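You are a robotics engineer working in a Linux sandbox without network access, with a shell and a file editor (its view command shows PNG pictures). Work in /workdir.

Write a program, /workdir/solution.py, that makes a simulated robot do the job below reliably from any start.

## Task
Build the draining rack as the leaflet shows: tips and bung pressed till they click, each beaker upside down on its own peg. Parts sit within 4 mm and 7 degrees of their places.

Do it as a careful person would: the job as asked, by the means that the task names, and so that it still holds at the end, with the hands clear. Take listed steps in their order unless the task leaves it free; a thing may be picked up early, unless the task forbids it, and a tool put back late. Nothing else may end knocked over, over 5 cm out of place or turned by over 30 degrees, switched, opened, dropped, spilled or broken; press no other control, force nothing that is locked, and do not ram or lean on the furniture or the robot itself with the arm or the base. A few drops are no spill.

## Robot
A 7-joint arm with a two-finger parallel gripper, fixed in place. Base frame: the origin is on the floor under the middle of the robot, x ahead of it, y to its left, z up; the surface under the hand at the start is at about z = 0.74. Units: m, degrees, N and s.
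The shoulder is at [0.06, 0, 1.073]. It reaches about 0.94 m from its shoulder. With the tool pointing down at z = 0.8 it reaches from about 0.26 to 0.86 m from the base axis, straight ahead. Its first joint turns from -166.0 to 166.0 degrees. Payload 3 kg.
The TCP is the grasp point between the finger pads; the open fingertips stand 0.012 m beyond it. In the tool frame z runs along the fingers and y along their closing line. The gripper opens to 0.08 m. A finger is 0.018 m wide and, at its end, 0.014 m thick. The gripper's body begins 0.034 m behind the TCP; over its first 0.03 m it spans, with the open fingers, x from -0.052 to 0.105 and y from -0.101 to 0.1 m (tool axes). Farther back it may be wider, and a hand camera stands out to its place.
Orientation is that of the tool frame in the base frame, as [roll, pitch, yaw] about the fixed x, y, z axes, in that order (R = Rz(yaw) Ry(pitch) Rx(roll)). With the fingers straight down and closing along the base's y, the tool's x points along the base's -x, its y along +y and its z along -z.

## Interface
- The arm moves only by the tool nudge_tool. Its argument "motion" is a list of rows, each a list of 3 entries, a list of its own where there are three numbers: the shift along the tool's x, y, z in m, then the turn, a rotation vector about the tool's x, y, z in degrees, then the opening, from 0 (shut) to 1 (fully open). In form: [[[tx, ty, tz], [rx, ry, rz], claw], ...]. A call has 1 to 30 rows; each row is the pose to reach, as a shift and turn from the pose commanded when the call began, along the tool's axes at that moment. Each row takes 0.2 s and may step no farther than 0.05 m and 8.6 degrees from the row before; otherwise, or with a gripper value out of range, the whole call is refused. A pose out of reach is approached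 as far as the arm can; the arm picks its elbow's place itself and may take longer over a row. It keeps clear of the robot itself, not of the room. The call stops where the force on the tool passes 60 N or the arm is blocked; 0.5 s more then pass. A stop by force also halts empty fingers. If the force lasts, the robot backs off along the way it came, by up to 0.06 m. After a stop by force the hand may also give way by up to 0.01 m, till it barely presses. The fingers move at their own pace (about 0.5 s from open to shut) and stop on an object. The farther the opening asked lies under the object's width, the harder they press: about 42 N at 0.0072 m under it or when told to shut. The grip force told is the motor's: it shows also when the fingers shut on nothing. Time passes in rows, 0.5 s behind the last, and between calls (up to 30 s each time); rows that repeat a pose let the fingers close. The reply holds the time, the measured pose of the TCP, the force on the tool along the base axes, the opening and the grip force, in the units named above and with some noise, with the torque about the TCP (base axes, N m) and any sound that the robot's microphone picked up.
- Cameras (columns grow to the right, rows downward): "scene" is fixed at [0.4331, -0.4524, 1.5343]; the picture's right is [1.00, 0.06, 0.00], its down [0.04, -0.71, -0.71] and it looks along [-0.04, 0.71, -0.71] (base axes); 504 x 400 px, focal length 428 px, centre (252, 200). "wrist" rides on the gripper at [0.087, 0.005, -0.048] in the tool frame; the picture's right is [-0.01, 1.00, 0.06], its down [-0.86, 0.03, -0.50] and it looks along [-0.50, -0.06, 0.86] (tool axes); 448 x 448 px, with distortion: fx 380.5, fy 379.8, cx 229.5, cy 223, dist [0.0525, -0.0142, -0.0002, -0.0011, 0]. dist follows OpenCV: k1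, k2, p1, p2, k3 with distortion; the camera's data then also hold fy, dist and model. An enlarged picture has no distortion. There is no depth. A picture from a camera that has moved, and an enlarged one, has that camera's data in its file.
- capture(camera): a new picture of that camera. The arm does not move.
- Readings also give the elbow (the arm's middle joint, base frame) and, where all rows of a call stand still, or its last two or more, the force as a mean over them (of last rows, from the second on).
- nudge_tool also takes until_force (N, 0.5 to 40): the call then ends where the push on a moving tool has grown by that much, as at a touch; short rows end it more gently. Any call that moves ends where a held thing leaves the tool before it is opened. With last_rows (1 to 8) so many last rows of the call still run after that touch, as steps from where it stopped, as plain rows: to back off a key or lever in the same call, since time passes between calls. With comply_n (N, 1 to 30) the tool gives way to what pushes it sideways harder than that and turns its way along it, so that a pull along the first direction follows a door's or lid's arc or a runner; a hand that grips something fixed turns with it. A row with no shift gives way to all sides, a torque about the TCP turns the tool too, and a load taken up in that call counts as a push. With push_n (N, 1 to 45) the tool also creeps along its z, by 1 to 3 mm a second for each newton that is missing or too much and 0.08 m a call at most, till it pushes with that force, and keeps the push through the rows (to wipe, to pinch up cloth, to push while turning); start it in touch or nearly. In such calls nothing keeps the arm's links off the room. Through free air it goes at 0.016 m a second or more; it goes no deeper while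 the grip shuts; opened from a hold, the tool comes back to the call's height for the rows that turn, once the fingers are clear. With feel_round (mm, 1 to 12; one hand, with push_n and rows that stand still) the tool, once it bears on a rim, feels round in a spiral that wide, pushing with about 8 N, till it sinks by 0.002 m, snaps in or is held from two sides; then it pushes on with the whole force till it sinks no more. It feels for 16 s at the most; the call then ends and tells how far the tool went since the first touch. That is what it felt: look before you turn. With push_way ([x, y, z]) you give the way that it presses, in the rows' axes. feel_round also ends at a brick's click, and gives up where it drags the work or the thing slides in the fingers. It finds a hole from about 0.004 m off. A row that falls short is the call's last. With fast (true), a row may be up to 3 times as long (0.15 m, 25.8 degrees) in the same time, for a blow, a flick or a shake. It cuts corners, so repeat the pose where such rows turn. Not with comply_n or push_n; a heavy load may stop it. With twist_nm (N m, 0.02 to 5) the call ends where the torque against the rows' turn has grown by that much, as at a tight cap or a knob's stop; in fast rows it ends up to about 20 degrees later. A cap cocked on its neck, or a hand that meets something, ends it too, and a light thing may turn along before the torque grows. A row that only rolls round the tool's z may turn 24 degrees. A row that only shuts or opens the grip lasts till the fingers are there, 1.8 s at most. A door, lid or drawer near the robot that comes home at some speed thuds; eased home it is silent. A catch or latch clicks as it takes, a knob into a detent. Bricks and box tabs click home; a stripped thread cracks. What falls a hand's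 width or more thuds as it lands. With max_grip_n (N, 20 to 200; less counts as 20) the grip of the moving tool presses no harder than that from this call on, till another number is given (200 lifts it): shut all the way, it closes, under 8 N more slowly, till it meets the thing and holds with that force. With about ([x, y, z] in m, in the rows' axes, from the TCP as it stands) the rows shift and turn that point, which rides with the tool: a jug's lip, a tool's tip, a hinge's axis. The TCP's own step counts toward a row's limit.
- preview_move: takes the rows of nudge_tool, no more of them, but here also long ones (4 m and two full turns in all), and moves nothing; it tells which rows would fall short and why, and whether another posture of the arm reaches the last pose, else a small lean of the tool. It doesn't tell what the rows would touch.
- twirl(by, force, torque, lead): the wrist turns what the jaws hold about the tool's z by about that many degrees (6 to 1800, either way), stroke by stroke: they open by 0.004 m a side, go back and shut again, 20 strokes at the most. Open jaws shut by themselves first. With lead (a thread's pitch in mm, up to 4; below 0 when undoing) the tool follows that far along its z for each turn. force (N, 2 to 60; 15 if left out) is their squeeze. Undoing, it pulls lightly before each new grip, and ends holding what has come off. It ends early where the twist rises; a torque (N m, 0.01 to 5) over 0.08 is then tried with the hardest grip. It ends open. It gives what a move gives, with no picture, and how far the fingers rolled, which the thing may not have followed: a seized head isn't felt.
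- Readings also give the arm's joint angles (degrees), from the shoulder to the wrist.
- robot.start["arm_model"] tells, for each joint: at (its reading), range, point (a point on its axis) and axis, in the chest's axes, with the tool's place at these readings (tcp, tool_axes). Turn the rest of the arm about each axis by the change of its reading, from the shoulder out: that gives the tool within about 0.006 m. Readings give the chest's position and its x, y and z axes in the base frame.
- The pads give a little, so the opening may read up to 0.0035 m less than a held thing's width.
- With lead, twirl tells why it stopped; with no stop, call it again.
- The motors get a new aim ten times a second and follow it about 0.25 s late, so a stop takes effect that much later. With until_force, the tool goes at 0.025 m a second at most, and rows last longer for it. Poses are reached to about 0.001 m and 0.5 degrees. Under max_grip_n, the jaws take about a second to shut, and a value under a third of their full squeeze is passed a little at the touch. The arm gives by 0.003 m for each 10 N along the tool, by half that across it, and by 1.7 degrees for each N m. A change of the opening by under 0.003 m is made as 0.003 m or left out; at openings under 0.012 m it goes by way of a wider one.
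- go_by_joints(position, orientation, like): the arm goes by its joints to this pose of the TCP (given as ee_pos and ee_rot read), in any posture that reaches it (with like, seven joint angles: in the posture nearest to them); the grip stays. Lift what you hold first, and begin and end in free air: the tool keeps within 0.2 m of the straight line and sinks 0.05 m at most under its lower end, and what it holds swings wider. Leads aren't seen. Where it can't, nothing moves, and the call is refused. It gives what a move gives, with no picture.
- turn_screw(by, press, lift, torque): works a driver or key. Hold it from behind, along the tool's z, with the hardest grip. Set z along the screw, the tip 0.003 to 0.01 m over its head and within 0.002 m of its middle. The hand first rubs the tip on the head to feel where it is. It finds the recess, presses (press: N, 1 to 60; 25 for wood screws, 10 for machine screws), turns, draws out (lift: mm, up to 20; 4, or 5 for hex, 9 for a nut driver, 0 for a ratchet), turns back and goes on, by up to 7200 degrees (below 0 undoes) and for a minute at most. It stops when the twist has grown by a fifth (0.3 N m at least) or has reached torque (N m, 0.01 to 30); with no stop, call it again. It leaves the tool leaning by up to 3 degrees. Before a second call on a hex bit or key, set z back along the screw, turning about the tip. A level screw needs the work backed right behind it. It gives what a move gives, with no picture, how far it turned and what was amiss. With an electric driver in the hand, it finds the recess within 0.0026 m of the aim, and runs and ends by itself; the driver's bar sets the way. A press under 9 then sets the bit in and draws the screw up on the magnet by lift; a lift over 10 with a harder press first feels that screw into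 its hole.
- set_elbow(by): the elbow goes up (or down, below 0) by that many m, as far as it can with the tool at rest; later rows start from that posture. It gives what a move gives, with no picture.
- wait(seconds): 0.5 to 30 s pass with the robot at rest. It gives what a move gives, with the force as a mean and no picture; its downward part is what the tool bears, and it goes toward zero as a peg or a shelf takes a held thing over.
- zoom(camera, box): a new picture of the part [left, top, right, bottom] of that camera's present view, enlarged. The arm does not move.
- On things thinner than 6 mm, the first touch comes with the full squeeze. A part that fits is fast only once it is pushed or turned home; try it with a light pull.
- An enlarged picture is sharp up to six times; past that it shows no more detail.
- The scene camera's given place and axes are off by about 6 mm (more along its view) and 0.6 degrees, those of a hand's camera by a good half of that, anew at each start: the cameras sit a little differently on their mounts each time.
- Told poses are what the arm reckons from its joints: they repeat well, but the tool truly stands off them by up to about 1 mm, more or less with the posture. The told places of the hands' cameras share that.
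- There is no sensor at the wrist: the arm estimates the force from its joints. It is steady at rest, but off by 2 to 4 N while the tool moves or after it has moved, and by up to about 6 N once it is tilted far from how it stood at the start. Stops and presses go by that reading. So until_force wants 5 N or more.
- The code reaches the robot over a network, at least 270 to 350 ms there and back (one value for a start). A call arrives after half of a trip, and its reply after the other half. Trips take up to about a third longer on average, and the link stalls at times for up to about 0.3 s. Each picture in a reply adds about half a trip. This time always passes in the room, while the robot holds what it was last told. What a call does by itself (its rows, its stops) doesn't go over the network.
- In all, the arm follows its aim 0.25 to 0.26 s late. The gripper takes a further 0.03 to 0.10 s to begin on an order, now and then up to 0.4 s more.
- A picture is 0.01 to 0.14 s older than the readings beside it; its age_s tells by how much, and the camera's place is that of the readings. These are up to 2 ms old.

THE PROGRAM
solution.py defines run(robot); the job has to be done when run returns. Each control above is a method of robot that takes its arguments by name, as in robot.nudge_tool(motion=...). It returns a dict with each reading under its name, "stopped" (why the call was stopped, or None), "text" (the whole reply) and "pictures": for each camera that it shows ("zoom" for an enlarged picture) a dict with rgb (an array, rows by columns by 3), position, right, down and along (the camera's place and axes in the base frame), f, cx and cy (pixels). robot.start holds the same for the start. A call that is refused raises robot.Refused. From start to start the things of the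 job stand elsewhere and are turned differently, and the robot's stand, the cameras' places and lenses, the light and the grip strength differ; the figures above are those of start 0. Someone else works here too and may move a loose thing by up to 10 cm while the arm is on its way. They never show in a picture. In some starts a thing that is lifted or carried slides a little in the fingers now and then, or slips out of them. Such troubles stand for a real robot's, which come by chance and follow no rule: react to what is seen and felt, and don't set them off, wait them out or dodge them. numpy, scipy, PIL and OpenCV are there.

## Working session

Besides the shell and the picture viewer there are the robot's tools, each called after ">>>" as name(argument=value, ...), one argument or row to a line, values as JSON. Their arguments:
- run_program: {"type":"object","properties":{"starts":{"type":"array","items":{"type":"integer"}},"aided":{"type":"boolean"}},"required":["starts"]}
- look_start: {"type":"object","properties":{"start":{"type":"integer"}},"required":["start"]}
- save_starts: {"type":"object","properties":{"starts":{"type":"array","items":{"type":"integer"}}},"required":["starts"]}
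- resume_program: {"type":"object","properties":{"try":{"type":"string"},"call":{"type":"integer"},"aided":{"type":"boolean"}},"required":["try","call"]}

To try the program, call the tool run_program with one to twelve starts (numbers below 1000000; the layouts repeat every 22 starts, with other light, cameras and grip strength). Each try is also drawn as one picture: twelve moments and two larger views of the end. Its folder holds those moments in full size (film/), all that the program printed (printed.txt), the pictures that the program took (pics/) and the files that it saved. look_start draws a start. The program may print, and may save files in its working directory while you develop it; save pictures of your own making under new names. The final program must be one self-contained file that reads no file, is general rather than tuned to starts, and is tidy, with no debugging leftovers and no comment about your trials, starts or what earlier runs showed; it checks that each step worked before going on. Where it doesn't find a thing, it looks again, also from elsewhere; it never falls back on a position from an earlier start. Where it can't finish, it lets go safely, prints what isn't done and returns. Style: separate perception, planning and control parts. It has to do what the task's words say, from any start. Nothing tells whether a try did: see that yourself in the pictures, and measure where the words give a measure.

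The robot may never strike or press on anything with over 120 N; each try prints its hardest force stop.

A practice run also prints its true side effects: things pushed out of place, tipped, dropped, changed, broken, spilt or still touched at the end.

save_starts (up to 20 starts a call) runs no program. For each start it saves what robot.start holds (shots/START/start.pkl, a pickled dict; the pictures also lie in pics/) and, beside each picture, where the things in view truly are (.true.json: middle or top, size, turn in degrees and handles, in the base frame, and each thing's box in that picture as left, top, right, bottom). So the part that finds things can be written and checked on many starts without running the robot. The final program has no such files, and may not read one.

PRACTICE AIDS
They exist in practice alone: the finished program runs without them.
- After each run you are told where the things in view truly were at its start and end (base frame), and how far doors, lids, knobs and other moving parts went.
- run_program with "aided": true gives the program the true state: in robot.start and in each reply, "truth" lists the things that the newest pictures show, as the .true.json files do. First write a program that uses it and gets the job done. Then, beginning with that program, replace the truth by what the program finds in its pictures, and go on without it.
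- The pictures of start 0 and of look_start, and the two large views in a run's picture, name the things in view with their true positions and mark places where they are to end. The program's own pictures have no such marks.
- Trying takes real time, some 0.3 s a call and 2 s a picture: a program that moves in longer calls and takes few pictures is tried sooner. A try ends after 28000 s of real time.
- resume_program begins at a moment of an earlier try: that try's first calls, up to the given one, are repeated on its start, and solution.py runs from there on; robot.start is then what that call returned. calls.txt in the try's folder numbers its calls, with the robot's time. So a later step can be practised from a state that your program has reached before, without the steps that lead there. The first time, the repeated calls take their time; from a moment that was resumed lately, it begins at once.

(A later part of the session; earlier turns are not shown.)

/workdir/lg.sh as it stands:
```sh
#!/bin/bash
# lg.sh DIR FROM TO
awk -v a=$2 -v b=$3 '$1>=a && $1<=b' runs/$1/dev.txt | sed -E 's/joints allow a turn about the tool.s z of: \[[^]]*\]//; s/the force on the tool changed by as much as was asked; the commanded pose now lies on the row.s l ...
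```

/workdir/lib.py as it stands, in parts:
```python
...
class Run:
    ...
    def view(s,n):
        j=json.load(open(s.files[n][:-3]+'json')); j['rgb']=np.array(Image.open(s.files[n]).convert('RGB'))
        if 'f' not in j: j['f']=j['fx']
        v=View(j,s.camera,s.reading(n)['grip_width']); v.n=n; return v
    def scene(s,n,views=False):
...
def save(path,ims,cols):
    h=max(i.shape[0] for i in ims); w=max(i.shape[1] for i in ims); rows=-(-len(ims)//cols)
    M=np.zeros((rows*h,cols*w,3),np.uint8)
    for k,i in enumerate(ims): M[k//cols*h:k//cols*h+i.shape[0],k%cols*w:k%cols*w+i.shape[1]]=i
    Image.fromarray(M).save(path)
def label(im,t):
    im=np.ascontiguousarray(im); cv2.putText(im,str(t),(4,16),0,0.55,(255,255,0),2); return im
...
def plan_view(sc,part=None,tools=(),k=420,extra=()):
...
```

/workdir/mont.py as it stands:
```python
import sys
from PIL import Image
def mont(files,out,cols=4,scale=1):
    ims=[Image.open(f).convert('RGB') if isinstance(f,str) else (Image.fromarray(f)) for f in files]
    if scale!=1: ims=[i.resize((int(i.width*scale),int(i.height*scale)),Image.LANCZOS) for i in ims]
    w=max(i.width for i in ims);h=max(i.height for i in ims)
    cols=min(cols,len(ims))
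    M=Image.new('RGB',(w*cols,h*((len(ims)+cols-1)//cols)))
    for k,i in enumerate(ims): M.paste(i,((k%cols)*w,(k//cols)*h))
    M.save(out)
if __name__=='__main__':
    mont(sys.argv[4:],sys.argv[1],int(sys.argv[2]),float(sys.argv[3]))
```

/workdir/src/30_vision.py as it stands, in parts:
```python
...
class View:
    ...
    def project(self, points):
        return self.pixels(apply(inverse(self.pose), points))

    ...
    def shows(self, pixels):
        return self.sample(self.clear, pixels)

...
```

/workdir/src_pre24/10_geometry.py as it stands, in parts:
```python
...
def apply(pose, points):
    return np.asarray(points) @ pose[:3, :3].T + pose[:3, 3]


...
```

>>> run_program(
  starts=[15,16,17,18,19,31,37,38,39,40,41,46],
)

```text
start 15: the program ran to its end; ended at 994 s after 533 calls; force stops 0; side effects: none; picture: runs/025_start15/film.png
truly, at the start (base frame, m): rack base middle [0.486, 0.328, 0.766], turned -129.0 degrees; plate hoop middle [0.651, 0.186, 0.801], turned -52.0 degrees; plate hoop middle [0.683, 0.145, 0.801], turned -52.0 degrees; plate hoop middle [0.714, 0.105, 0.801], turned -52.0 degrees; cup peg middle [0.748, 0.21, 0.805], turned -145.0 degrees; red beaker middle [0.243, 0.574, 0.789], turned -165.0 degrees; cup peg middle [0.781, 0.17, 0.805], turned 81.0 degrees; yellow beaker middle [0.315, 0.727, 0.789], turned -113.0 degrees; cup peg middle [0.777, 0.137, 0.805], turned -166.0 degrees; blue beaker middle [0.334, 0.596, 0.789], turned -145.0 degrees; cup peg middle [0.82, 0.081, 0.805], turned -148.0 degrees; green beaker middle [0.256, 0.674, 0.789], turned -24.0 degrees; chopstick pot middle [0.18, 0.649, 0.795], turned -9.0 degrees; pot insert middle [0.773, 0.021, 0.807], turned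 123.0 degrees; sponge dish middle [0.588, 0.085, 0.766], turned -84.0 degrees; dish grate middle [0.686, -0.018, 0.772], turned 33.0 degrees
truly, at the end (base frame, m): rack base middle [0.486, 0.328, 0.766], turned -129.0 degrees; plate hoop middle [0.543, 0.471, 0.814], turned 51.0 degrees; plate hoop middle [0.52, 0.443, 0.814], turned 51.0 degrees; plate hoop middle [0.495, 0.412, 0.814], turned 51.0 degrees; red beaker middle [0.6, 0.392, 0.844], turned 162.0 degrees; yellow beaker middle [0.549, 0.329, 0.844], turned -120.0 degrees; blue beaker middle [0.498, 0.267, 0.844], turned -175.0 degrees; green beaker middle [0.447, 0.204, 0.843], turned -73.0 degrees; chopstick pot middle [0.458, 0.367, 0.807], turned -76.0 degrees; pot insert middle [0.458, 0.366, 0.823], turned 163.0 degrees; sponge dish middle [0.401, 0.295, 0.779], turned -129.0 degrees; dish grate middle [0.4, 0.294, 0.789], turned 51.0 degrees; drain bung middle [0.358, 0.242, 0.78], turned 103.0 degrees; parts tray middle [0.698, 0.091, 0.76], turned -52.0 degrees; leaflet middle [0.698, 0.56, 0.882], turned -51.0 degrees
The rack is built.
real 1697 s, cpu 180 s, 533 calls

start 16: the program ran to its end; ended at 1079 s after 545 calls; force stops 0; side effects: none; picture: runs/025_start16/film.png
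truly, at the start (base frame, m): rack base middle [0.541, 0.149, 0.763], turned -92.0 degrees; plate hoop middle [0.551, -0.065, 0.798], turned -87.0 degrees; plate hoop middle [0.554, -0.116, 0.798], turned -87.0 degrees; plate hoop middle [0.557, -0.167, 0.798], turned -87.0 degrees; cup peg middle [0.638, -0.072, 0.802], turned -87.0 degrees; yellow beaker middle [0.372, 0.444, 0.785], turned 176.0 degrees; cup peg middle [0.641, -0.133, 0.802], turned -87.0 degrees; red beaker middle [0.335, 0.542, 0.785], turned -117.0 degrees; cup peg middle [0.644, -0.194, 0.802], turned -87.0 degrees; green beaker middle [0.65, 0.591, 0.782], turned 61.0 degrees; cup peg middle [0.648, -0.256, 0.802], turned -87.0 degrees; blue beaker middle [0.478, 0.616, 0.785], turned 167.0 degrees; chopstick pot middle [0.427, 0.486, 0.791], turned 21.0 degrees; pot insert middle [0.553, -0.233, 0.803], turned 99.0 degrees; sponge dish middle [0.451, -0.125, 0.763], turned 6.0 degrees; dish grate middle [0.469, -0.226, 0.769], turned 1.0 degrees
truly, at the end (base frame, m): rack base middle [0.541, 0.15, 0.763], turned -92.0 degrees; plate hoop middle [0.501, 0.295, 0.81], turned -92.0 degrees; plate hoop middle [0.5, 0.258, 0.81], turned -92.0 degrees; plate hoop middle [0.499, 0.22, 0.81], turned -92.0 degrees; yellow beaker middle [0.592, 0.267, 0.84], turned 146.0 degrees; red beaker middle [0.589, 0.187, 0.84], turned -162.0 degrees; green beaker middle [0.588, 0.108, 0.84], turned 51.0 degrees; blue beaker middle [0.585, 0.03, 0.84], turned 112.0 degrees; chopstick pot middle [0.497, 0.163, 0.804], turned 8.0 degrees; pot insert middle [0.497, 0.163, 0.82], turned 147.0 degrees; sponge dish middle [0.494, 0.072, 0.775], turned -91.0 degrees; dish grate middle [0.495, 0.071, 0.786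], turned -92.0 degrees; drain bung middle [0.492, 0.005, 0.776], turned 27.0 degrees; leaflet middle [0.807, 0.157, 0.88], turned -75.0 degrees; parts tray middle [0.535, -0.169, 0.757], turned -87.0 degrees
The rack is built.
real 1724 s, cpu 183 s, 545 calls

start 17: the program ran to its end; ended at 1007 s after 531 calls; force stops 0; side effects: none; picture: runs/025_start17/film.png
truly, at the start (base frame, m): rack base middle [0.466, 0.316, 0.751], turned 124.0 degrees; plate hoop middle [0.669, 0.135, 0.786], turned -70.0 degrees; plate hoop middle [0.686, 0.088, 0.786], turned -70.0 degrees; plate hoop middle [0.704, 0.041, 0.786], turned -70.0 degrees; cup peg middle [0.729, 0.154, 0.789], turned -160.0 degrees; red beaker middle [0.433, 0.812, 0.77], turned -6.0 degrees; cup peg middle [0.774, 0.098, 0.79], turned -70.0 degrees; blue beaker middle [0.467, 0.602, 0.774], turned 17.0 degrees; cup peg middle [0.797, 0.069, 0.789], turned 100.0 degrees; yellow beaker middle [0.344, 0.719, 0.774], turned 149.0 degrees; cup peg middle [0.816, -0.016, 0.79], turned -70.0 degrees; green beaker middle [0.292, 0.673, 0.774], turned -169.0 degrees; chopstick pot middle [0.352, 0.594, 0.78], turned 92.0 degrees; pot insert middle [0.688, -0.026, 0.791], turned -131.0 degrees; sponge dish middle [0.596, 0.048, 0.751], turned -160.0 degrees; dish grate middle [0.627, -0.077, 0.757], turned -128.0 degrees
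truly, at the end (base frame, m): rack base middle [0.466, 0.315, 0.751], turned 124.0 degrees; plate hoop middle [0.583, 0.221, 0.798], turned -56.0 degrees; plate hoop middle [0.562, 0.252, 0.798], turned -56.0 degrees; plate hoop middle [0.541, 0.283, 0.798], turned -56.0 degrees; cup peg middle [0.493, 0.192, 0.802], turned -163.0 degrees; red beaker middle [0.494, 0.192, 0.827], turned 89.0 degrees; cup peg middle [0.45, 0.257, 0.802], turned 17.0 degrees; blue beaker middle [0.45, 0.257, 0.827], turned 5.0 degrees; cup peg middle [0.406, 0.323, 0.802], turned 111.0 degrees; yellow beaker middle [0.407, 0.322, 0.827], turned 149.0 degrees; green beaker middle [0.363, 0.389, 0.827], turned 169.0 degrees; chopstick pot middle [0.51, 0.33, 0.792], turned -56.0 degrees; pot insert middle [0.51, 0.33, 0.807], turned -88.0 degrees; sponge dish middle [0.461, 0.406, 0.763], turned -56.0 degrees; dish grate middle [0.461, 0.406, 0.774], turned -56.0 degrees; drain bung middle [0.424, 0.46, 0.765], turned 91.0 degrees
The rack is built.
real 1645 s, cpu 186 s, 531 calls

start 18: the program ran to its end; ended at 1064 s after 534 calls; force stops 1, the hardest at 63 N; side effects: none; picture: runs/025_start18/film.png
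truly, at the start (base frame, m): rack base middle [0.59, 0.216, 0.765], turned -68.0 degrees; plate hoop middle [0.648, -0.023, 0.798], turned -62.0 degrees; plate hoop middle [0.67, -0.065, 0.798], turned -62.0 degrees; plate hoop middle [0.692, -0.108, 0.798], turned -62.0 degrees; cup peg middle [0.725, 0.005, 0.802], turned -62.0 degrees; blue beaker middle [0.561, 0.632, 0.787], turned -155.0 degrees; cup peg middle [0.751, -0.046, 0.802], turned -62.0 degrees; yellow beaker middle [0.612, 0.475, 0.787], turned 134.0 degrees; cup peg middle [0.794, -0.073, 0.801], turned -42.0 degrees; green beaker middle [0.602, 0.569, 0.787], turned 107.0 degrees; cup peg middle [0.805, -0.148, 0.802], turned -62.0 degrees; red beaker middle [0.511, 0.494, 0.787], turned 115.0 degrees; chopstick pot middle [0.329, 0.594, 0.788], turned 127.0 degrees; pot insert middle [0.752, -0.124, 0.803], turned -129.0 degrees; sponge dish middle [0.58, -0.11, 0.765], turned -25.0 degrees; dish grate middle [0.616, -0.207, 0.771], turned -148.0 degrees
truly, at the end (base frame, m): rack base middle [0.589, 0.215, 0.765], turned -68.0 degrees; plate hoop middle [0.5, 0.326, 0.81], turned -67.0 degrees; plate hoop middle [0.513, 0.293, 0.81], turned -68.0 degrees; plate hoop middle [0.526, 0.26, 0.81], turned -68.0 degrees; cup peg middle [0.589, 0.336, 0.814], turned -2.0 degrees; blue beaker middle [0.589, 0.337, 0.837], turned 125.0 degrees; yellow beaker middle [0.617, 0.266, 0.837], turned 89.0 degrees; green beaker middle [0.645, 0.196, 0.837], turned 74.0 degrees; red beaker middle [0.672, 0.126, 0.837], turned 90.0 degrees; chopstick pot middle [0.546, 0.209, 0.804], turned 109.0 degrees; pot insert middle [0.547, 0.209, 0.819], turned -86.0 degrees; sponge dish middle [0.578, 0.13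, 0.777], turned 112.0 degrees; dish grate middle [0.578, 0.13, 0.786], turned -68.0 degrees; drain bung middle [0.601, 0.072, 0.778], turned -28.0 degrees; leaflet middle [0.871, 0.154, 0.883], turned -73.0 degrees; parts tray middle [0.675, -0.118, 0.76], turned -62.0 degrees
Setback at the tip: the tip is no longer where it was
The rack is built.
real 1620 s, cpu 160 s, 534 calls

start 19: the program ran to its end; ended at 1140 s after 554 calls; force stops 0; side effects: none; picture: runs/025_start19/film.png
truly, at the start (base frame, m): rack base middle [0.564, -0.089, 0.748], turned -95.0 degrees; plate hoop middle [0.509, -0.294, 0.78], turned -90.0 degrees; plate hoop middle [0.509, -0.342, 0.78], turned -90.0 degrees; plate hoop middle [0.509, -0.39, 0.78], turned -90.0 degrees; cup peg middle [0.608, -0.296, 0.784], turned -109.0 degrees; red beaker middle [0.697, 0.221, 0.769], turned -53.0 degrees; cup peg middle [0.59, -0.362, 0.785], turned -90.0 degrees; yellow beaker middle [0.63, 0.303, 0.769], turned -6.0 degrees; cup peg middle [0.595, -0.399, 0.784], turned 106.0 degrees; blue beaker middle [0.725, 0.3, 0.769], turned -140.0 degrees; cup peg middle [0.598, -0.451, 0.784], turned -163.0 degrees; green beaker middle [0.642, 0.114, 0.769], turned -149.0 degrees; chopstick pot middle [0.623, 0.196, 0.775], turned -113.0 degrees; pot insert middle [0.516, -0.482, 0.786], turned 87.0 degrees; sponge dish middle [0.413, -0.328, 0.748], turned -179.0 degrees; dish grate middle [0.431, -0.484, 0.754], turned -4.0 degrees
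truly, at the end (base frame, m): rack base middle [0.565, -0.091, 0.748], turned -95.0 degrees; plate hoop middle [0.535, 0.048, 0.792], turned -95.0 degrees; plate hoop middle [0.532, 0.013, 0.792], turned -95.0 degrees; plate hoop middle [0.529, -0.023, 0.792], turned -96.0 degrees; cup peg middle [0.618, 0.016, 0.796], turned -53.0 degrees; red beaker middle [0.619, 0.016, 0.82], turned -68.0 degrees; yellow beaker middle [0.613, -0.058, 0.82], turned -24.0 degrees; blue beaker middle [0.606, -0.132, 0.82], turned -178.0 degrees; green beaker middle [0.599, -0.207, 0.82], turned -21.0 degrees; chopstick pot middle [0.524, -0.076, 0.786], turned -113.0 degrees; pot insert middle [0.524, -0.076, 0.801], turned 122.0 degrees; sponge dish middle [0.517, -0.161, 0.759], turned 85.0 degrees; dish grate middle [0.518, -0.16, 0.769], turned -96.0 degrees; drain bung middle [0.511, -0.224, 0.76], turned -140.0 degrees; leaflet middle [0.815, -0.216, 0.865], turned -102.0 degrees; parts tray middle [0.49, -0.391, 0.742], turned -90.0 degrees
Setback at the tip: something is in the way where the beaker was to stand
The rack is built.
real 1786 s, cpu 215 s, 554 calls

start 31: the program ran to its end; ended at 1166 s after 568 calls; force stops 0; side effects: none; picture: runs/025_start31/film.png
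truly, at the start (base frame, m): rack base middle [0.417, 0.346, 0.754], turned -39.0 degrees; plate hoop middle [0.58, 0.194, 0.789], turned -34.0 degrees; plate hoop middle [0.622, 0.165, 0.789], turned -34.0 degrees; plate hoop middle [0.665, 0.136, 0.789], turned -34.0 degrees; cup peg middle [0.638, 0.26, 0.794], turned -34.0 degrees; blue beaker middle [0.293, 0.773, 0.772], turned 116.0 degrees; cup peg middle [0.69, 0.225, 0.794], turned -34.0 degrees; yellow beaker middle [0.069, 0.616, 0.777], turned -106.0 degrees; cup peg middle [0.741, 0.191, 0.794], turned -34.0 degrees; green beaker middle [0.342, 0.594, 0.777], turned -81.0 degrees; cup peg middle [0.798, 0.135, 0.792], turned -114.0 degrees; red beaker middle [0.167, 0.642, 0.777], turned 14.0 degrees; chopstick pot middle [0.215, 0.703, 0.783], turned 20.0 degrees; pot insert middle [0.724, 0.084, 0.795], turned -93.0 degrees; sponge dish middle [0.568, 0.077, 0.754], turned -136.0 degrees; dish grate middle [0.646, 0.019, 0.76], turned -168.0 degrees
truly, at the end (base frame, m): rack base middle [0.417, 0.347, 0.754], turned -39.0 degrees; plate hoop middle [0.276, 0.405, 0.801], turned -39.0 degrees; plate hoop middle [0.305, 0.381, 0.801], turned -39.0 degrees; plate hoop middle [0.335, 0.356, 0.801], turned -40.0 degrees; blue beaker middle [0.354, 0.461, 0.831], turned 86.0 degrees; yellow beaker middle [0.417, 0.409, 0.831], turned -148.0 degrees; green beaker middle [0.479, 0.358, 0.831], turned -116.0 degrees; red beaker middle [0.54, 0.307, 0.831], turned -31.0 degrees; chopstick pot middle [0.38, 0.32, 0.795], turned 34.0 degrees; pot insert middle [0.379, 0.32, 0.811], turned -56.0 degrees; sponge dish middle [0.452, 0.26, 0.766], turned 140.0 degrees; dish grate middle [0.451, 0.261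, 0.777], turned -39.0 degrees; drain bung middle [0.503, 0.218, 0.767], turned 49.0 degrees; parts tray middle [0.655, 0.118, 0.748], turned -34.0 degrees; leaflet middle [0.653, 0.544, 0.87], turned -50.0 degrees
Setback at the peg: the peg has slipped out of the fingers
Setback at the tip: the tip is no longer where it was
The rack is built.
real 1765 s, cpu 210 s, 568 calls

start 37: the program ran to its end; ended at 1001 s after 531 calls; force stops 0; side effects: none; picture: runs/025_start37/film.png
truly, at the start (base frame, m): rack base middle [0.486, 0.328, 0.766], turned -129.0 degrees; plate hoop middle [0.651, 0.186, 0.801], turned -52.0 degrees; plate hoop middle [0.683, 0.145, 0.801], turned -52.0 degrees; plate hoop middle [0.714, 0.105, 0.801], turned -52.0 degrees; cup peg middle [0.748, 0.211, 0.805], turned -145.0 degrees; red beaker middle [0.242, 0.574, 0.789], turned -165.0 degrees; cup peg middle [0.781, 0.17, 0.805], turned 81.0 degrees; yellow beaker middle [0.315, 0.727, 0.789], turned -113.0 degrees; cup peg middle [0.777, 0.138, 0.805], turned -165.0 degrees; blue beaker middle [0.334, 0.596, 0.789], turned -145.0 degrees; cup peg middle [0.82, 0.081, 0.805], turned -148.0 degrees; green beaker middle [0.255, 0.674, 0.789], turned -24.0 degrees; chopstick pot middle [0.18, 0.649, 0.795], turned -9.0 degrees; pot insert middle [0.773, 0.022, 0.807], turned 123.0 degrees; sponge dish middle [0.588, 0.085, 0.766], turned -84.0 degrees; dish grate middle [0.687, -0.006, 0.772], turned -131.0 degrees
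truly, at the end (base frame, m): rack base middle [0.486, 0.328, 0.766], turned -129.0 degrees; plate hoop middle [0.543, 0.471, 0.814], turned 51.0 degrees; plate hoop middle [0.519, 0.441, 0.814], turned 52.0 degrees; plate hoop middle [0.495, 0.412, 0.814], turned 51.0 degrees; red beaker middle [0.601, 0.392, 0.844], turned 162.0 degrees; yellow beaker middle [0.548, 0.33, 0.844], turned -123.0 degrees; blue beaker middle [0.498, 0.267, 0.844], turned -171.0 degrees; green beaker middle [0.447, 0.204, 0.844], turned -74.0 degrees; chopstick pot middle [0.458, 0.367, 0.807], turned -74.0 degrees; pot insert middle [0.458, 0.367, 0.823], turned 163.0 degrees; sponge dish middle [0.4, 0.295, 0.779], turned -129.0 degrees; dish grate middle [0.401, 0.295, 0.789], turned -129.0 degrees; drain bung middle [0.358, 0.242, 0.78], turned 91.0 degrees; parts tray middle [0.699, 0.091, 0.76], turned -52.0 degrees; leaflet middle [0.698, 0.561, 0.882], turned -51.0 degrees
The rack is built.
real 1598 s, cpu 175 s, 531 calls

start 38: the program ran to its end; ended at 1195 s after 608 calls; force stops 1, the hardest at 61 N; side effects: none; picture: runs/025_start38/film.png
truly, at the start (base frame, m): rack base middle [0.541, 0.149, 0.763], turned -92.0 degrees; plate hoop middle [0.551, -0.065, 0.798], turned -87.0 degrees; plate hoop middle [0.554, -0.116, 0.798], turned -87.0 degrees; plate hoop middle [0.557, -0.167, 0.798], turned -87.0 degrees; cup peg middle [0.638, -0.072, 0.802], turned -87.0 degrees; yellow beaker middle [0.372, 0.444, 0.785], turned 176.0 degrees; cup peg middle [0.641, -0.134, 0.802], turned -87.0 degrees; red beaker middle [0.335, 0.542, 0.785], turned -117.0 degrees; cup peg middle [0.644, -0.195, 0.802], turned -87.0 degrees;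 green beaker middle [0.65, 0.591, 0.782], turned 61.0 degrees; blue beaker middle [0.478, 0.616, 0.785], turned 167.0 degrees; chopstick pot middle [0.427, 0.486, 0.791], turned 21.0 degrees; pot insert middle [0.553, -0.233, 0.803], turned 99.0 degrees; sponge dish middle [0.451, -0.125, 0.763], turned 6.0 degrees; dish grate middle [0.469, -0.226, 0.769], turned 1.0 degrees; peg tip middle [0.322, 0.345, 0.754], turned -67.0 degrees
truly, at the end (base frame, m): rack base middle [0.541, 0.149, 0.763], turned -92.0 degrees; plate hoop middle [0.501, 0.295, 0.81], turned -91.0 degrees; plate hoop middle [0.5, 0.258, 0.81], turned -92.0 degrees; plate hoop middle [0.499, 0.22, 0.81], turned -91.0 degrees; yellow beaker middle [0.591, 0.267, 0.84], turned 154.0 degrees; red beaker middle [0.588, 0.188, 0.84], turned -146.0 degrees; green beaker middle [0.588, 0.108, 0.84], turned 40.0 degrees; blue beaker middle [0.583, 0.029, 0.84], turned 107.0 degrees; chopstick pot middle [0.496, 0.163, 0.804], turned 7.0 degrees; pot insert middle [0.496, 0.163, 0.82], turned 151.0 degrees; sponge dish middle [0.495, 0.071, 0.775], turned -92.0 degrees; dish grate middle [0.494, 0.071, 0.786], turned -91.0 degrees; drain bung middle [0.492, 0.005, 0.776], turned 17.0 degrees; leaflet middle [0.807, 0.156, 0.88], turned -75.0 degrees; parts tray middle [0.536, -0.169, 0.757], turned -87.0 degrees
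Setback at the tip: the fingers met something on their way to the tip
The rack is built.
real 1858 s, cpu 194 s, 608 calls

start 39: the program ran to its end; ended at 1109 s after 540 calls; force stops 1, the hardest at 60 N; side effects: none; picture: runs/025_start39/film.png
truly, at the start (base frame, m): rack base middle [0.467, 0.316, 0.751], turned 124.0 degrees; plate hoop middle [0.669, 0.135, 0.786], turned -70.0 degrees; plate hoop middle [0.686, 0.088, 0.786], turned -70.0 degrees; plate hoop middle [0.704, 0.041, 0.786], turned -70.0 degrees; cup peg middle [0.729, 0.153, 0.789], turned -160.0 degrees; red beaker middle [0.433, 0.812, 0.77], turned -7.0 degrees; cup peg middle [0.774, 0.097, 0.79], turned -70.0 degrees; blue beaker middle [0.467, 0.602, 0.774], turned 17.0 degrees; cup peg middle [0.797, 0.069, 0.789], turned 100.0 degrees; yellow beaker middle [0.344, 0.719, 0.774], turned 149.0 degrees; cup peg middle [0.816, -0.016, 0.79], turned -70.0 degrees; green beaker middle [0.292, 0.673, 0.774], turned -169.0 degrees; chopstick pot middle [0.352, 0.594, 0.78], turned 91.0 degrees; pot insert middle [0.704, -0.032, 0.791], turned -134.0 degrees; sponge dish middle [0.596, 0.048, 0.751], turned -160.0 degrees; dish grate middle [0.627, -0.077, 0.757], turned -128.0 degrees
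truly, at the end (base frame, m): rack base middle [0.467, 0.316, 0.751], turned 124.0 degrees; plate hoop middle [0.583, 0.221, 0.798], turned -56.0 degrees; plate hoop middle [0.563, 0.253, 0.798], turned -56.0 degrees; plate hoop middle [0.542, 0.283, 0.798], turned -56.0 degrees; red beaker middle [0.493, 0.191, 0.827], turned 97.0 degrees; blue beaker middle [0.45, 0.257, 0.827], turned 3.0 degrees; yellow beaker middle [0.406, 0.323, 0.827], turned 145.0 degrees; green beaker middle [0.362, 0.388, 0.827], turned 169.0 degrees; chopstick pot middle [0.51, 0.33, 0.792], turned -51.0 degrees; pot insert middle [0.51, 0.331, 0.807], turned -91.0 degrees; sponge dish middle [0.46, 0.405, 0.763], turned -57.0 degrees; dish grate middle [0.46, 0.404, 0.774], turned -57.0 degrees; drain bung middle [0.423, 0.46, 0.765], turned 91.0 degrees; leaflet middle [0.743, 0.504, 0.868], turned -55.0 degrees; parts tray middle [0.685, 0.032, 0.745], turned -70.0 degrees
Setback at the grate: the arm was stopped: stopped in row 18: the held thing left the tool; the commanded pose is now the measured one
Setback at the peg: the peg has slipped out of the fingers
The rack is built.
real 1707 s, cpu 203 s, 540 calls

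start 40: the program ran to its end; ended at 1040 s after 534 calls; force stops 0; side effects: none; picture: runs/025_start40/film.png
truly, at the start (base frame, m): rack base middle [0.59, 0.216, 0.765], turned -68.0 degrees; plate hoop middle [0.648, -0.023, 0.798], turned -62.0 degrees; plate hoop middle [0.67, -0.065, 0.798], turned -62.0 degrees; plate hoop middle [0.692, -0.108, 0.798], turned -62.0 degrees; cup peg middle [0.725, 0.005, 0.802], turned -62.0 degrees; blue beaker middle [0.561, 0.632, 0.787], turned -155.0 degrees; cup peg middle [0.751, -0.046, 0.802], turned -62.0 degrees; yellow beaker middle [0.612, 0.475, 0.787], turned 134.0 degrees; cup peg middle [0.794, -0.073, 0.801], turned -42.0 degrees; green beaker middle [0.602, 0.569, 0.787], turned 107.0 degrees; red beaker middle [0.511, 0.494, 0.787], turned 115.0 degrees; chopstick pot middle [0.329, 0.594, 0.788], turned 127.0 degrees; pot insert middle [0.752, -0.124, 0.803], turned -129.0 degrees; sponge dish middle [0.58, -0.11, 0.765], turned -25.0 degrees; dish grate middle [0.616, -0.207, 0.771], turned -148.0 degrees; peg tip middle [0.341, 0.535, 0.757], turned -93.0 degrees
truly, at the end (base frame, m): rack base middle [0.592, 0.216, 0.765], turned -68.0 degrees; plate hoop middle [0.502, 0.326, 0.81], turned -68.0 degrees; plate hoop middle [0.516, 0.294, 0.81], turned -68.0 degrees; plate hoop middle [0.529, 0.261, 0.81], turned -68.0 degrees; blue beaker middle [0.591, 0.336, 0.837], turned 126.0 degrees; yellow beaker middle [0.62, 0.266, 0.837], turned 90.0 degrees; green beaker middle [0.647, 0.197, 0.837], turned 76.0 degrees; red beaker middle [0.675, 0.128, 0.837], turned 81.0 degrees; chopstick pot middle [0.549, 0.212, 0.804], turned 112.0 degrees; pot insert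 middle [0.55, 0.212, 0.819], turned -87.0 degrees; sponge dish middle [0.581, 0.13, 0.777], turned 112.0 degrees; dish grate middle [0.58, 0.131, 0.786], turned -68.0 degrees; drain bung middle [0.604, 0.073, 0.778], turned -28.0 degrees; leaflet middle [0.871, 0.154, 0.883], turned -73.0 degrees; parts tray middle [0.674, -0.117, 0.76], turned -62.0 degrees
Setback at the beaker: the arm was stopped: stopped in row 4: the held thing left the tool; the commanded pose is now the measured one
The rack is built.
real 1612 s, cpu 166 s, 534 calls

start 41: the program ran to its end; ended at 1153 s after 588 calls; force stops 1, the hardest at 60 N; side effects: none; picture: runs/025_start41/film.png
truly, at the start (base frame, m): rack base middle [0.564, -0.089, 0.748], turned -95.0 degrees; plate hoop middle [0.509, -0.294, 0.78], turned -90.0 degrees; plate hoop middle [0.509, -0.342, 0.78], turned -90.0 degrees; plate hoop middle [0.509, -0.39, 0.78], turned -90.0 degrees; cup peg middle [0.608, -0.296, 0.784], turned -109.0 degrees; red beaker middle [0.697, 0.221, 0.769], turned -53.0 degrees; cup peg middle [0.59, -0.362, 0.785], turned -90.0 degrees; yellow beaker middle [0.63, 0.303, 0.769], turned -6.0 degrees; cup peg middle [0.595, -0.399, 0.784], turned 106.0 degrees; blue beaker middle [0.725, 0.3, 0.769], turned -140.0 degrees; cup peg middle [0.598, -0.451, 0.784], turned -163.0 degrees; green beaker middle [0.642, 0.114, 0.769], turned -149.0 degrees; chopstick pot middle [0.623, 0.196, 0.775], turned -113.0 degrees; pot insert middle [0.516, -0.482, 0.786], turned 87.0 degrees; sponge dish middle [0.413, -0.328, 0.748], turned -179.0 degrees; dish grate middle [0.431, -0.484, 0.754], turned -4.0 degrees
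truly, at the end (base frame, m): rack base middle [0.563, -0.089, 0.748], turned -95.0 degrees; plate hoop middle [0.533, 0.05, 0.792], turned -95.0 degrees; plate hoop middle [0.531, 0.015, 0.792], turned -95.0 degrees; plate hoop middle [0.527, -0.021, 0.792], turned -95.0 degrees; cup peg middle [0.617, 0.019, 0.796], turned -52.0 degrees; red beaker middle [0.618, 0.018, 0.82], turned -71.0 degrees; yellow beaker middle [0.612, -0.056, 0.82], turned -44.0 degrees; blue beaker middle [0.605, -0.131, 0.82], turned -172.0 degrees; green beaker middle [0.597, -0.204, 0.82], turned -27.0 degrees; chopstick pot middle [0.523, -0.074, 0.786], turned -119.0 degrees; pot insert middle [0.522, -0.074, 0.801], turned 118.0 degrees; sponge dish middle [0.516, -0.159, 0.759], turned 85.0 degrees; dish grate middle [0.515, -0.159, 0.769], turned -95.0 degrees; drain bung middle [0.51, -0.222, 0.76], turned 1.0 degrees; leaflet middle [0.815, -0.216, 0.865], turned -102.0 degrees; parts tray middle [0.49, -0.391, 0.742], turned -90.0 degrees
Setback at the bung: the bung is no longer where it was
The rack is built.
real 1815 s, cpu 216 s, 588 calls

start 46: the program ran to its end; ended at 1176 s after 576 calls; force stops 1, the hardest at 65 N; side effects: none; picture: runs/025_start46/film.png
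truly, at the start (base frame, m): rack base middle [0.561, 0.234, 0.746], turned -165.0 degrees; plate hoop middle [0.664, -0.07, 0.78], turned -91.0 degrees; plate hoop middle [0.663, -0.119, 0.78], turned -91.0 degrees; plate hoop middle [0.662, -0.169, 0.78], turned -91.0 degrees; cup peg middle [0.759, -0.101, 0.784], turned 81.0 degrees; yellow beaker middle [0.639, 0.509, 0.768], turned 110.0 degrees; cup peg middle [0.747, -0.142, 0.785], turned -91.0 degrees; green beaker middle [0.617, 0.431, 0.768], turned -179.0 degrees; cup peg middle [0.746, -0.177, 0.784], turned -107.0 degrees; blue beaker middle [0.708, 0.604, 0.764], turned -37.0 degrees; red beaker middle [0.537, 0.577, 0.768], turned 0.0 degrees; chopstick pot middle [0.389, 0.546, 0.77], turned -107.0 degrees; pot insert middle [0.672, -0.222, 0.786], turned -11.0 degrees; sponge dish middle [0.566, -0.097, 0.746], turned 8.0 degrees; dish grate middle [0.553, -0.231, 0.752], turned -91.0 degrees; peg tip middle [0.575, 0.465, 0.741], turned -17.0 degrees
truly, at the end (base frame, m): rack base middle [0.561, 0.235, 0.746], turned -165.0 degrees; plate hoop middle [0.687, 0.314, 0.792], turned 15.0 degrees; plate hoop middle [0.652, 0.305, 0.792], turned 15.0 degrees; plate hoop middle [0.615, 0.295, 0.792], turned 15.0 degrees; yellow beaker middle [0.686, 0.22, 0.821], turned 91.0 degrees; green beaker middle [0.61, 0.2, 0.821], turned -58.0 degrees; blue beaker middle [0.536, 0.181, 0.821], turned -16.0 degrees; red beaker middle [0.461, 0.161, 0.821], turned -28.0 degrees; chopstick pot middle [0.562, 0.281, 0.786], turned -173.0 degrees; pot insert middle [0.561, 0.28, 0.802], turned 36.0 degrees; sponge dish middle [0.476, 0.257, 0.758], turned 15.0 degrees; dish grate middle [0.476, 0.257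, 0.768], turned 15.0 degrees; drain bung middle [0.412, 0.241, 0.759], turned -3.0 degrees; leaflet middle [0.89, 0.201, 0.863], turned -85.0 degrees; parts tray middle [0.642, -0.171, 0.74], turned -91.0 degrees; parts tray middle [0.563, 0.506, 0.736], turned -78.0 degrees
Setback at the dish: the dish is no longer where it was
The rack is built.
real 1841 s, cpu 215 s, 576 calls
```

```bash
cd /workdir && cp -r src src_025 && cat finals.py; for d in runs/025*; do echo -n "$(basename $d) snaps $(grep -c 'heard:.*snap' $d/dev.txt) thuds $(grep -c 'heard:.*thud' $d/dev.txt) takes $(grep -c TAKE $d/dev.txt) top $(grep -c 'TOP PRESS' $d/dev.txt) notsit $(grep SEATED $d/dev.txt | grep -c False); "; done; python3 finals.py runs/025*
```

```text
from lib import *
import re
for d in sys.argv[1:]:
    r=Run(d); last={}
    if not r.states: continue
    S=r.states[0]['scale']; T=[]
    for n in r.shots[-3:]:
        t=r.calls[n-1][2].get('truth') or []
        T+= sum(t.values(),[]) if isinstance(t,dict) else t
    mid=lambda t:np.array([v for k,v in t.items() if k in('middle','top','at','position','centre','center')][0])
    b=[t for t in T if t['name']=='rack base']
    txt=open(r.d+'/dev.txt').read()
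    print(d[-7:],*[k+' '+' '.join(re.findall(r'SEATED %s \d True.*tilt (\S+)'%k,txt)) for k in('peg','tip','beaker')],sep=' | ',end='  ')
    if not b: print(); continue
    rack=r.states[-1]['rack']; seen=set()
    for t in T:
        if ('beaker' in t['name']) and tuple(mid(t)) not in seen:
            seen.add(tuple(mid(t))); p=rack[:3,:3].T@(mid(t)-mid(b[0]))*1000
            k=np.argmin([abs(p[0]-x*S) for x,_ in PEG_SOCKETS]); print('%d:%.1f'%(k,gap(p,np.array(PEG_SOCKETS[k])*S)),end=' ')
    print()
print(T[:1])
025_start15 snaps 5 thuds 0 takes 21 top 1 notsit 0; 025_start16 snaps 5 thuds 0 takes 22 top 0 notsit 0; 025_start17 snaps 5 thuds 0 takes 21 top 0 notsit 0; 025_start18 snaps 5 thuds 0 takes 21 top 1 notsit 0; 025_start19 snaps 5 thuds 0 takes 22 top 0 notsit 0; 025_start31 snaps 5 thuds 0 takes 23 top 0 notsit 0; 025_start37 snaps 5 thuds 0 takes 21 top 0 notsit 0; 025_start38 snaps 5 thuds 0 takes 24 top 1 notsit 0; 025_start39 snaps 5 thuds 1 takes 22 top 0 notsit 0; 025_start40 snaps 5 thuds 0 takes 21 top 1 notsit 0; 025_start41 snaps 5 thuds 0 takes 23 top 1 notsit 0; 025_start46 snaps 5 thuds 0 takes 23 top 0 notsit 0; start15 | peg 0.3 0.4 0.3 0.1 | tip 0.9 1.5 2.1 0.9 | beaker 0.4 0.3 0.1 0.2  
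start16 | peg 0.5 0.4 0.4 0.4 | tip 0.6 1.7 1.2 0.7 | beaker 0.3 1.1 0.6 0.4  
start17 | peg 0.5 0.5 0.9 0.6 | tip 3.0 0.7 0.6 0.8 | beaker 0.7 0.4 0.1 0.1  
start18 | peg 0.5 0.7 0.6 0.8 | tip 1.3 1.1 1.9 1.4 | beaker 0.4 0.3 0.2 0.2  
start19 | peg 0.2 0.3 0.6 0.8 | tip 0.5 0.9 1.1 1.3 | beaker 0.7 0.5 0.9 0.6  
start31 | peg 0.8 0.5 0.6 0.9 | tip 1.5 1.5 1.1 1.2 | beaker 0.2 0.4 0.0 0.0  
start37 | peg 0.8 0.2 0.6 0.4 | tip 1.8 1.0 1.6 1.1 | beaker 1.0 0.2 0.5 0.2  
start38 | peg 0.5 2.0 0.4 0.8 | tip 0.8 1.5 2.2 2.0 | beaker 0.8 1.2 0.7 0.9  
start39 | peg 0.5 0.5 0.6 0.4 | tip 1.4 0.4 0.6 1.1 | beaker 0.4 0.5 0.3 0.2  
start40 | peg 0.2 0.4 0.1 0.4 | tip 1.4 1.4 1.3 0.8 | beaker 0.5 0.5 0.4 0.4  
start41 | peg 0.2 0.2 0.9 0.6 | tip 0.3 0.8 1.4 0.5 | beaker 0.3 0.1 1.2 1.6  
start46 | peg 0.5 0.9 0.3 0.7 | tip 1.3 0.6 0.6 0.6 | beaker 1.1 0.3 0.9 0.3  
[]
```

```bash
cd /workdir && cat > verify.py <<'EOF'
from lib import *
# verify.py runs... : leaflet panel (rectified) beside the last look at the rack (turned like the panel)
ims=[]
for d in sys.argv[1:]:
    r=Run(d); sc=r.scene(9999); vs=[r.view(n) for n in r.states[0]['first_views']]
    g=np.dstack([*np.meshgrid(np.linspace(-.07,.07,300),np.linspace(.087,.003,170)),np.zeros((170,300))])
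    P=apply(sc.leaflet.pose,g); v=max(vs,key=lambda v:v.shows(v.project(P)).mean()*np.ptp(v.project(P)[...,1]))
    a=cv2.remap(v.rgb,np.float32(v.project(P)),None,cv2.INTER_CUBIC)
    g=np.dstack([*np.meshgrid(np.linspace(-.2,.2,300),np.linspace(.14,-.14,210)),np.full((210,300),.07)])
    P=apply(sc.rack.pose,g); v=max((r.view(n) for n in r.shots[-3:]),key=lambda v:v.shows(v.project(P)).mean())
    ims.append(label(np.vstack([a,cv2.remap(v.rgb,np.float32(v.project(P)),None,cv2.INTER_CUBIC)]),d.split('_')[1]))
save('/tmp/s.png',ims,4)
EOF
python3 verify.py runs/025*
```

```text
(no output)
```

View /tmp/s.png

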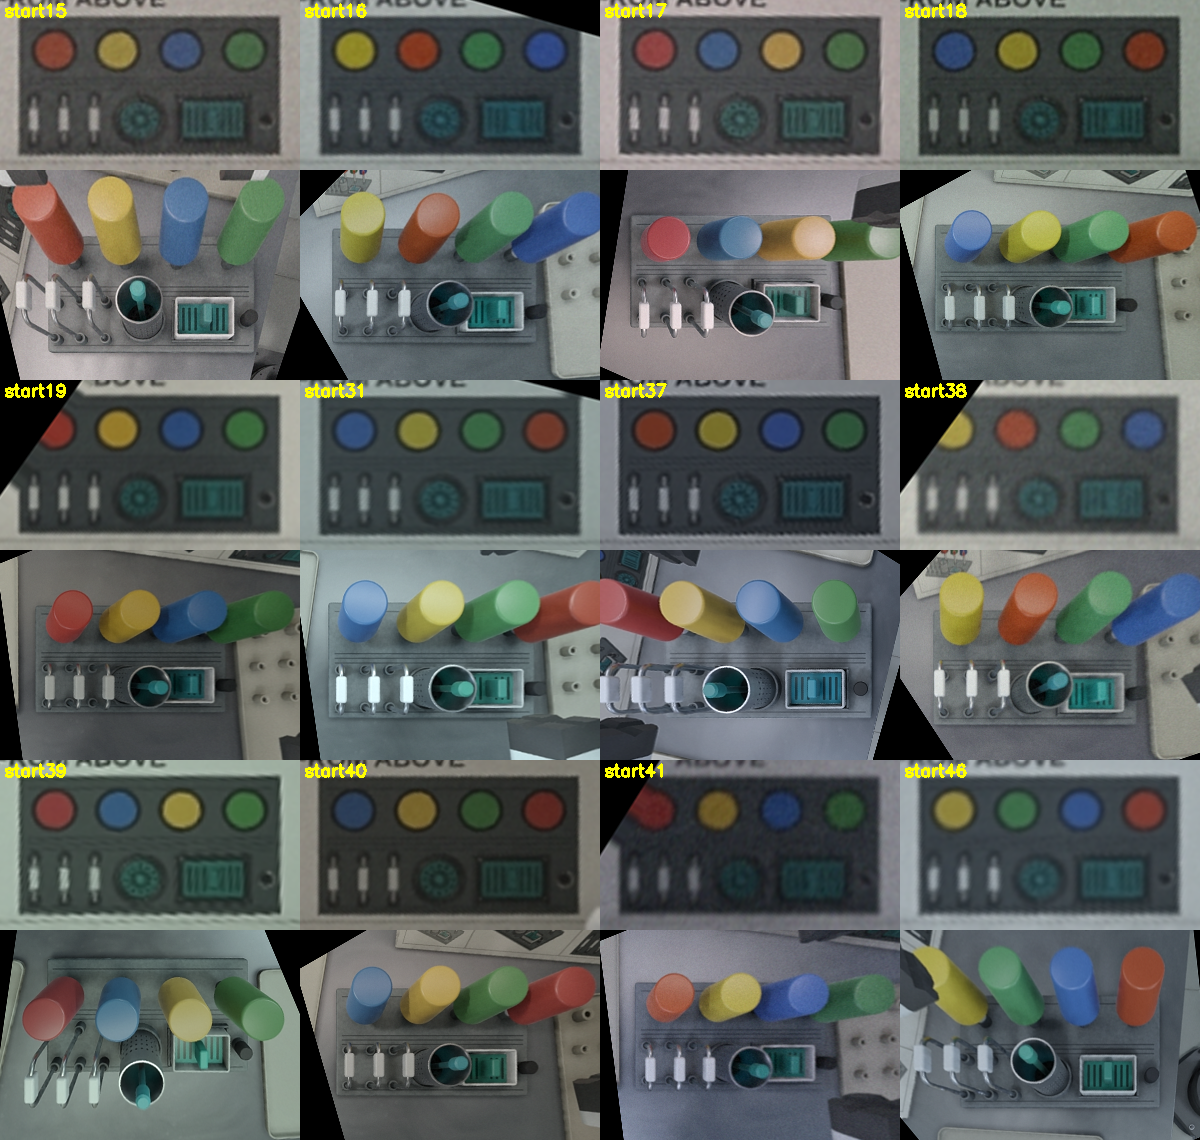

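```bash
cd /workdir && for s in 38 19 41 31 39 40; do echo "== $s"; grep -E "TAKE|PRINT|found|SEARCH|down" runs/025_start$s/dev.txt | awk '$1>55' | grep -B2 -A4 "PRINT Setb" | sed -E 's/ +/ /g; s/ real.*//' | cut -c1-140; done
```

```text
== 38
346 TAKE tip [321.4 343.5 754.3] Seat tilt 0>0 cost 1.6 pitch 10 w 20
371 TAKE tip [447.2 401.5 758. ] Seat tilt 1>0 cost 4.1 pitch 10 w 20
378 PRINT Setback at the tip: the fingers met something on their way to the tip
379 SEARCH_NEAR [448.2 401.7 758.1]
388 found tip [447.3 401.7 757. ] score 0.67>0.67 tilt 1
388 found beaker [453.8 463.5 783.7] score 0.59>0.59 tilt 0
388 TAKE beaker [335.1 540.7 784.5] Spot tilt 1>0 cost 0.0 pitch 0 w 51
== 19
389 TAKE beaker [630.5 303.4 769.3] Spot tilt 1>0 cost 0.0 pitch 0 w 48
402 down [0.2 0. 9.7] [0.2 0.1 0. ]
402 PRINT Setback at the tip: something is in the way where the beaker was to stand
404 SEARCH_NEAR [634.6 461.4 776.1]
412 found beaker [643.6 422.7 756.4] score 0.69>0.70 tilt 94
412 TAKE tip [583.7 320.1 743.6] Seat tilt 4>0 cost 8.1 pitch 10 w 19
438 TAKE beaker [643.6 422.7 756.4] Spot tilt 94>16 cost 10.2 pitch 76 w 47
== 41
 69 TAKE bung [479. 197.4 743.9] Seat tilt 1>0 cost 5.0 pitch 0 w 20
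 73 PRINT Setback at the bung: the bung is no longer where it was
 74 SEARCH_NEAR [479.1 198. 743.9]
 82 found bung [423.3 151.8 742. ] score 0.60>0.60 tilt 90
 82 TAKE bung [423.3 151.8 742. ] Spot tilt 90>3 cost 10.7 pitch 80 w 20
 97 down [ 0.2 -0.4 -0.6] [-0.2 0.1 0. ]
== 31
210 TAKE insert [724.1 83.4 793.5] Seat tilt 0>0 cost 0.0 pitch 0 w 16
229 TAKE peg [638.7 260. 792.9] Seat tilt 0>0 cost 0.1 pitch 0 w 14
239 PRINT Setback at the peg: the peg has slipped out of the fingers
241 SEARCH_NEAR [639.1 259.5 823.7]
250 found peg [640.9 259.9 793.4] score 0.51>0.51 tilt 0
250 TAKE peg [640.9 259.9 793.4] Seat tilt 0>0 cost 0.1 pitch 0 w 14
276 TAKE peg [690.1 225.3 792.7] Seat tilt 0>0 cost 0.1 pitch 0 w 14
--
326 TAKE peg [798.7 134.8 792.3] Seat tilt 0>0 cost 0.0 pitch 0 w 14
352 TAKE tip [ 98.4 487.9 743.7] Seat tilt 0>0 cost 1.1 pitch 0 w 21
356 PRINT Setback at the tip: the tip is no longer where it was
357 SEARCH_NEAR [ 96.5 489. 742.1]
365 found tip [ 51.9 457.4 744.3] score 0.78>0.78 tilt 1
365 TAKE tip [ 51.9 457.4 744.3] Seat tilt 1>0 cost 1.1 pitch 0 w 21
388 TAKE tip [ 10.4 539.4 743.6] Seat tilt 1>0 cost 1.7 pitch 0 w 21
== 39
 87 TAKE bung [358.5 534.3 751.5] Seat tilt 0>0 cost 1.1 pitch 0 w 21
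112 TAKE grate [626.9 -77.6 757. ] Seat tilt 0>0 cost 2.0 pitch 0 w 25
123 PRINT Setback at the grate: the arm was stopped: stopped in row 18: the held thing left the tool; the commanded pose is now the measured
125 SEARCH_NEAR [460. 405.1 815.6]
133 found grate [459.2 403.1 773. ] score 0.59>0.59 tilt 0
136 TAKE hoop [667.9 134.7 784.7] Seat tilt 5>0 cost 0.3 pitch 0 w 12
158 TAKE hoop [685.7 87.5 784.7] Seat tilt 5>0 cost 2.1 pitch 0 w 12
--
268 TAKE peg [773.1 97.4 789.3] Seat tilt 0>0 cost 0.2 pitch 0 w 13
290 TAKE peg [796.5 68.7 788.8] Seat tilt 0>0 cost 0.1 pitch 0 w 13
300 PRINT Setback at the peg: the peg has slipped out of the fingers
302 SEARCH_NEAR [796.2 68.6 818.6]
311 found peg [796.4 68.6 788.7] score 0.55>0.55 tilt 1
311 TAKE peg [796.4 68.6 788.7] Seat tilt 1>0 cost 0.1 pitch 0 w 13
333 TAKE peg [815.4 -15.7 789.6] Seat tilt 0>0 cost 0.1 pitch 0 w 13
== 40
449 TAKE beaker [611.7 475.3 786.9] Seat tilt 0>0 cost 0.1 pitch 0 w 48
469 TAKE beaker [600.8 569.3 786.3] Seat tilt 0>0 cost 0.0 pitch 0 w 48
480 PRINT Setback at the beaker: the arm was stopped: stopped in row 4: the held thing left the tool; the commanded pose is now the measured
482 SEARCH_NEAR [602. 568.1 929. ]
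490 found beaker [600.9 568.9 786.8] score 0.67>0.67 tilt 1
490 TAKE beaker [600.9 568.9 786.8] Seat tilt 1>0 cost 0.0 pitch 0 w 48
509 TAKE beaker [509.9 493.9 787.3] Seat tilt 0>0 cost 0.0 pitch 0 w 48
```

```bash
cd /workdir && ./lg.sh 025_start19 396 405 | cut -c1-200; python3 - <<'EOF'
from lib import *
r=Run('025_start19'); sc=r.scene(389)
ims=[plan_view(sc)]
for n in 401,406:
    v=r.view(min(r.shots,key=lambda m:abs(m-n))); im=v.rgb.copy()
    for u,w in v.project(sc.bumps): cv2.circle(im,(int(u),int(w)),0,(255,0,0),-1) if abs(u)+abs(w)<2000 else 0
    ims.append(im)
save('/tmp/s.png',ims,3)
EOF
```

```text
396 update beaker True 3 [-0. 0.3 0. ] [0.3 -0. 1.3] q 0.69 z 3.9 tilt 0.4
397 > nudge 2 {'max_grip_n': 20} t813 [630.9 303.7 791.8] F [0.9 0. 1. ] w46.4 g20 j3 5
398 > nudge 5 t814 [630.6 303.5 821.5] F [-1.2 -0.7 -1.7] w46.4 g20 j3 5
399 hand beaker 0 w 46.4 r 0.87 | [-0.4 0.2 -0.1] [-0.1 -0.1 0. ] q 0.89 | [-0.4 0.2 -0.1] [-0.1 -0.1 0. ] q 0.89 | [-0.2 0.3 0. ] [-0.2 1.4 -0. ] q 0.90
400 > nudge 7 t818 [633.8 462.5 819.6] F [-0.1 0.4 0.2] w46.4 g19 j3 9
401 hand beaker 0 w 46.4 r 0.87 | [0. -0. -0.] [0. 0.1 -0. ] q 0.88 | [0.1 -0. -0.2] [0. 0.2 -0. ] q 0.88 | [0.5 -0. 0.1] [-0.2 2.6 0. ] q 0.91
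402 > nudge 13 {'until_force': 6} t820 [634.8 461.6 799.2] F [0.5 2.7 -0.2] w28.1 g0 j3 9 stopped in row 6: the held thing left the tool
402 down [0.2 0. 9.7] [0.2 0.1 0. ]
402 PRINT Setback at the tip: something is in the way where the beaker was to stand
403 > nudge 2 t822 [635. 461.7 799.4] F [0.3 2.2 0.7] w56.9 g0 j3 9
404 > nudge 6 t824 [635.3 461.4 839. ] F [-0.1 1.5 0.4] w56.9 g0 j3 10
404 SEARCH_NEAR [634.6 461.4 776.1]
405 > nudge 18 t828 [586.6 485.3 977.6] F [1.6 1.1 -0.3] w56.9 g0 j3 -7
```

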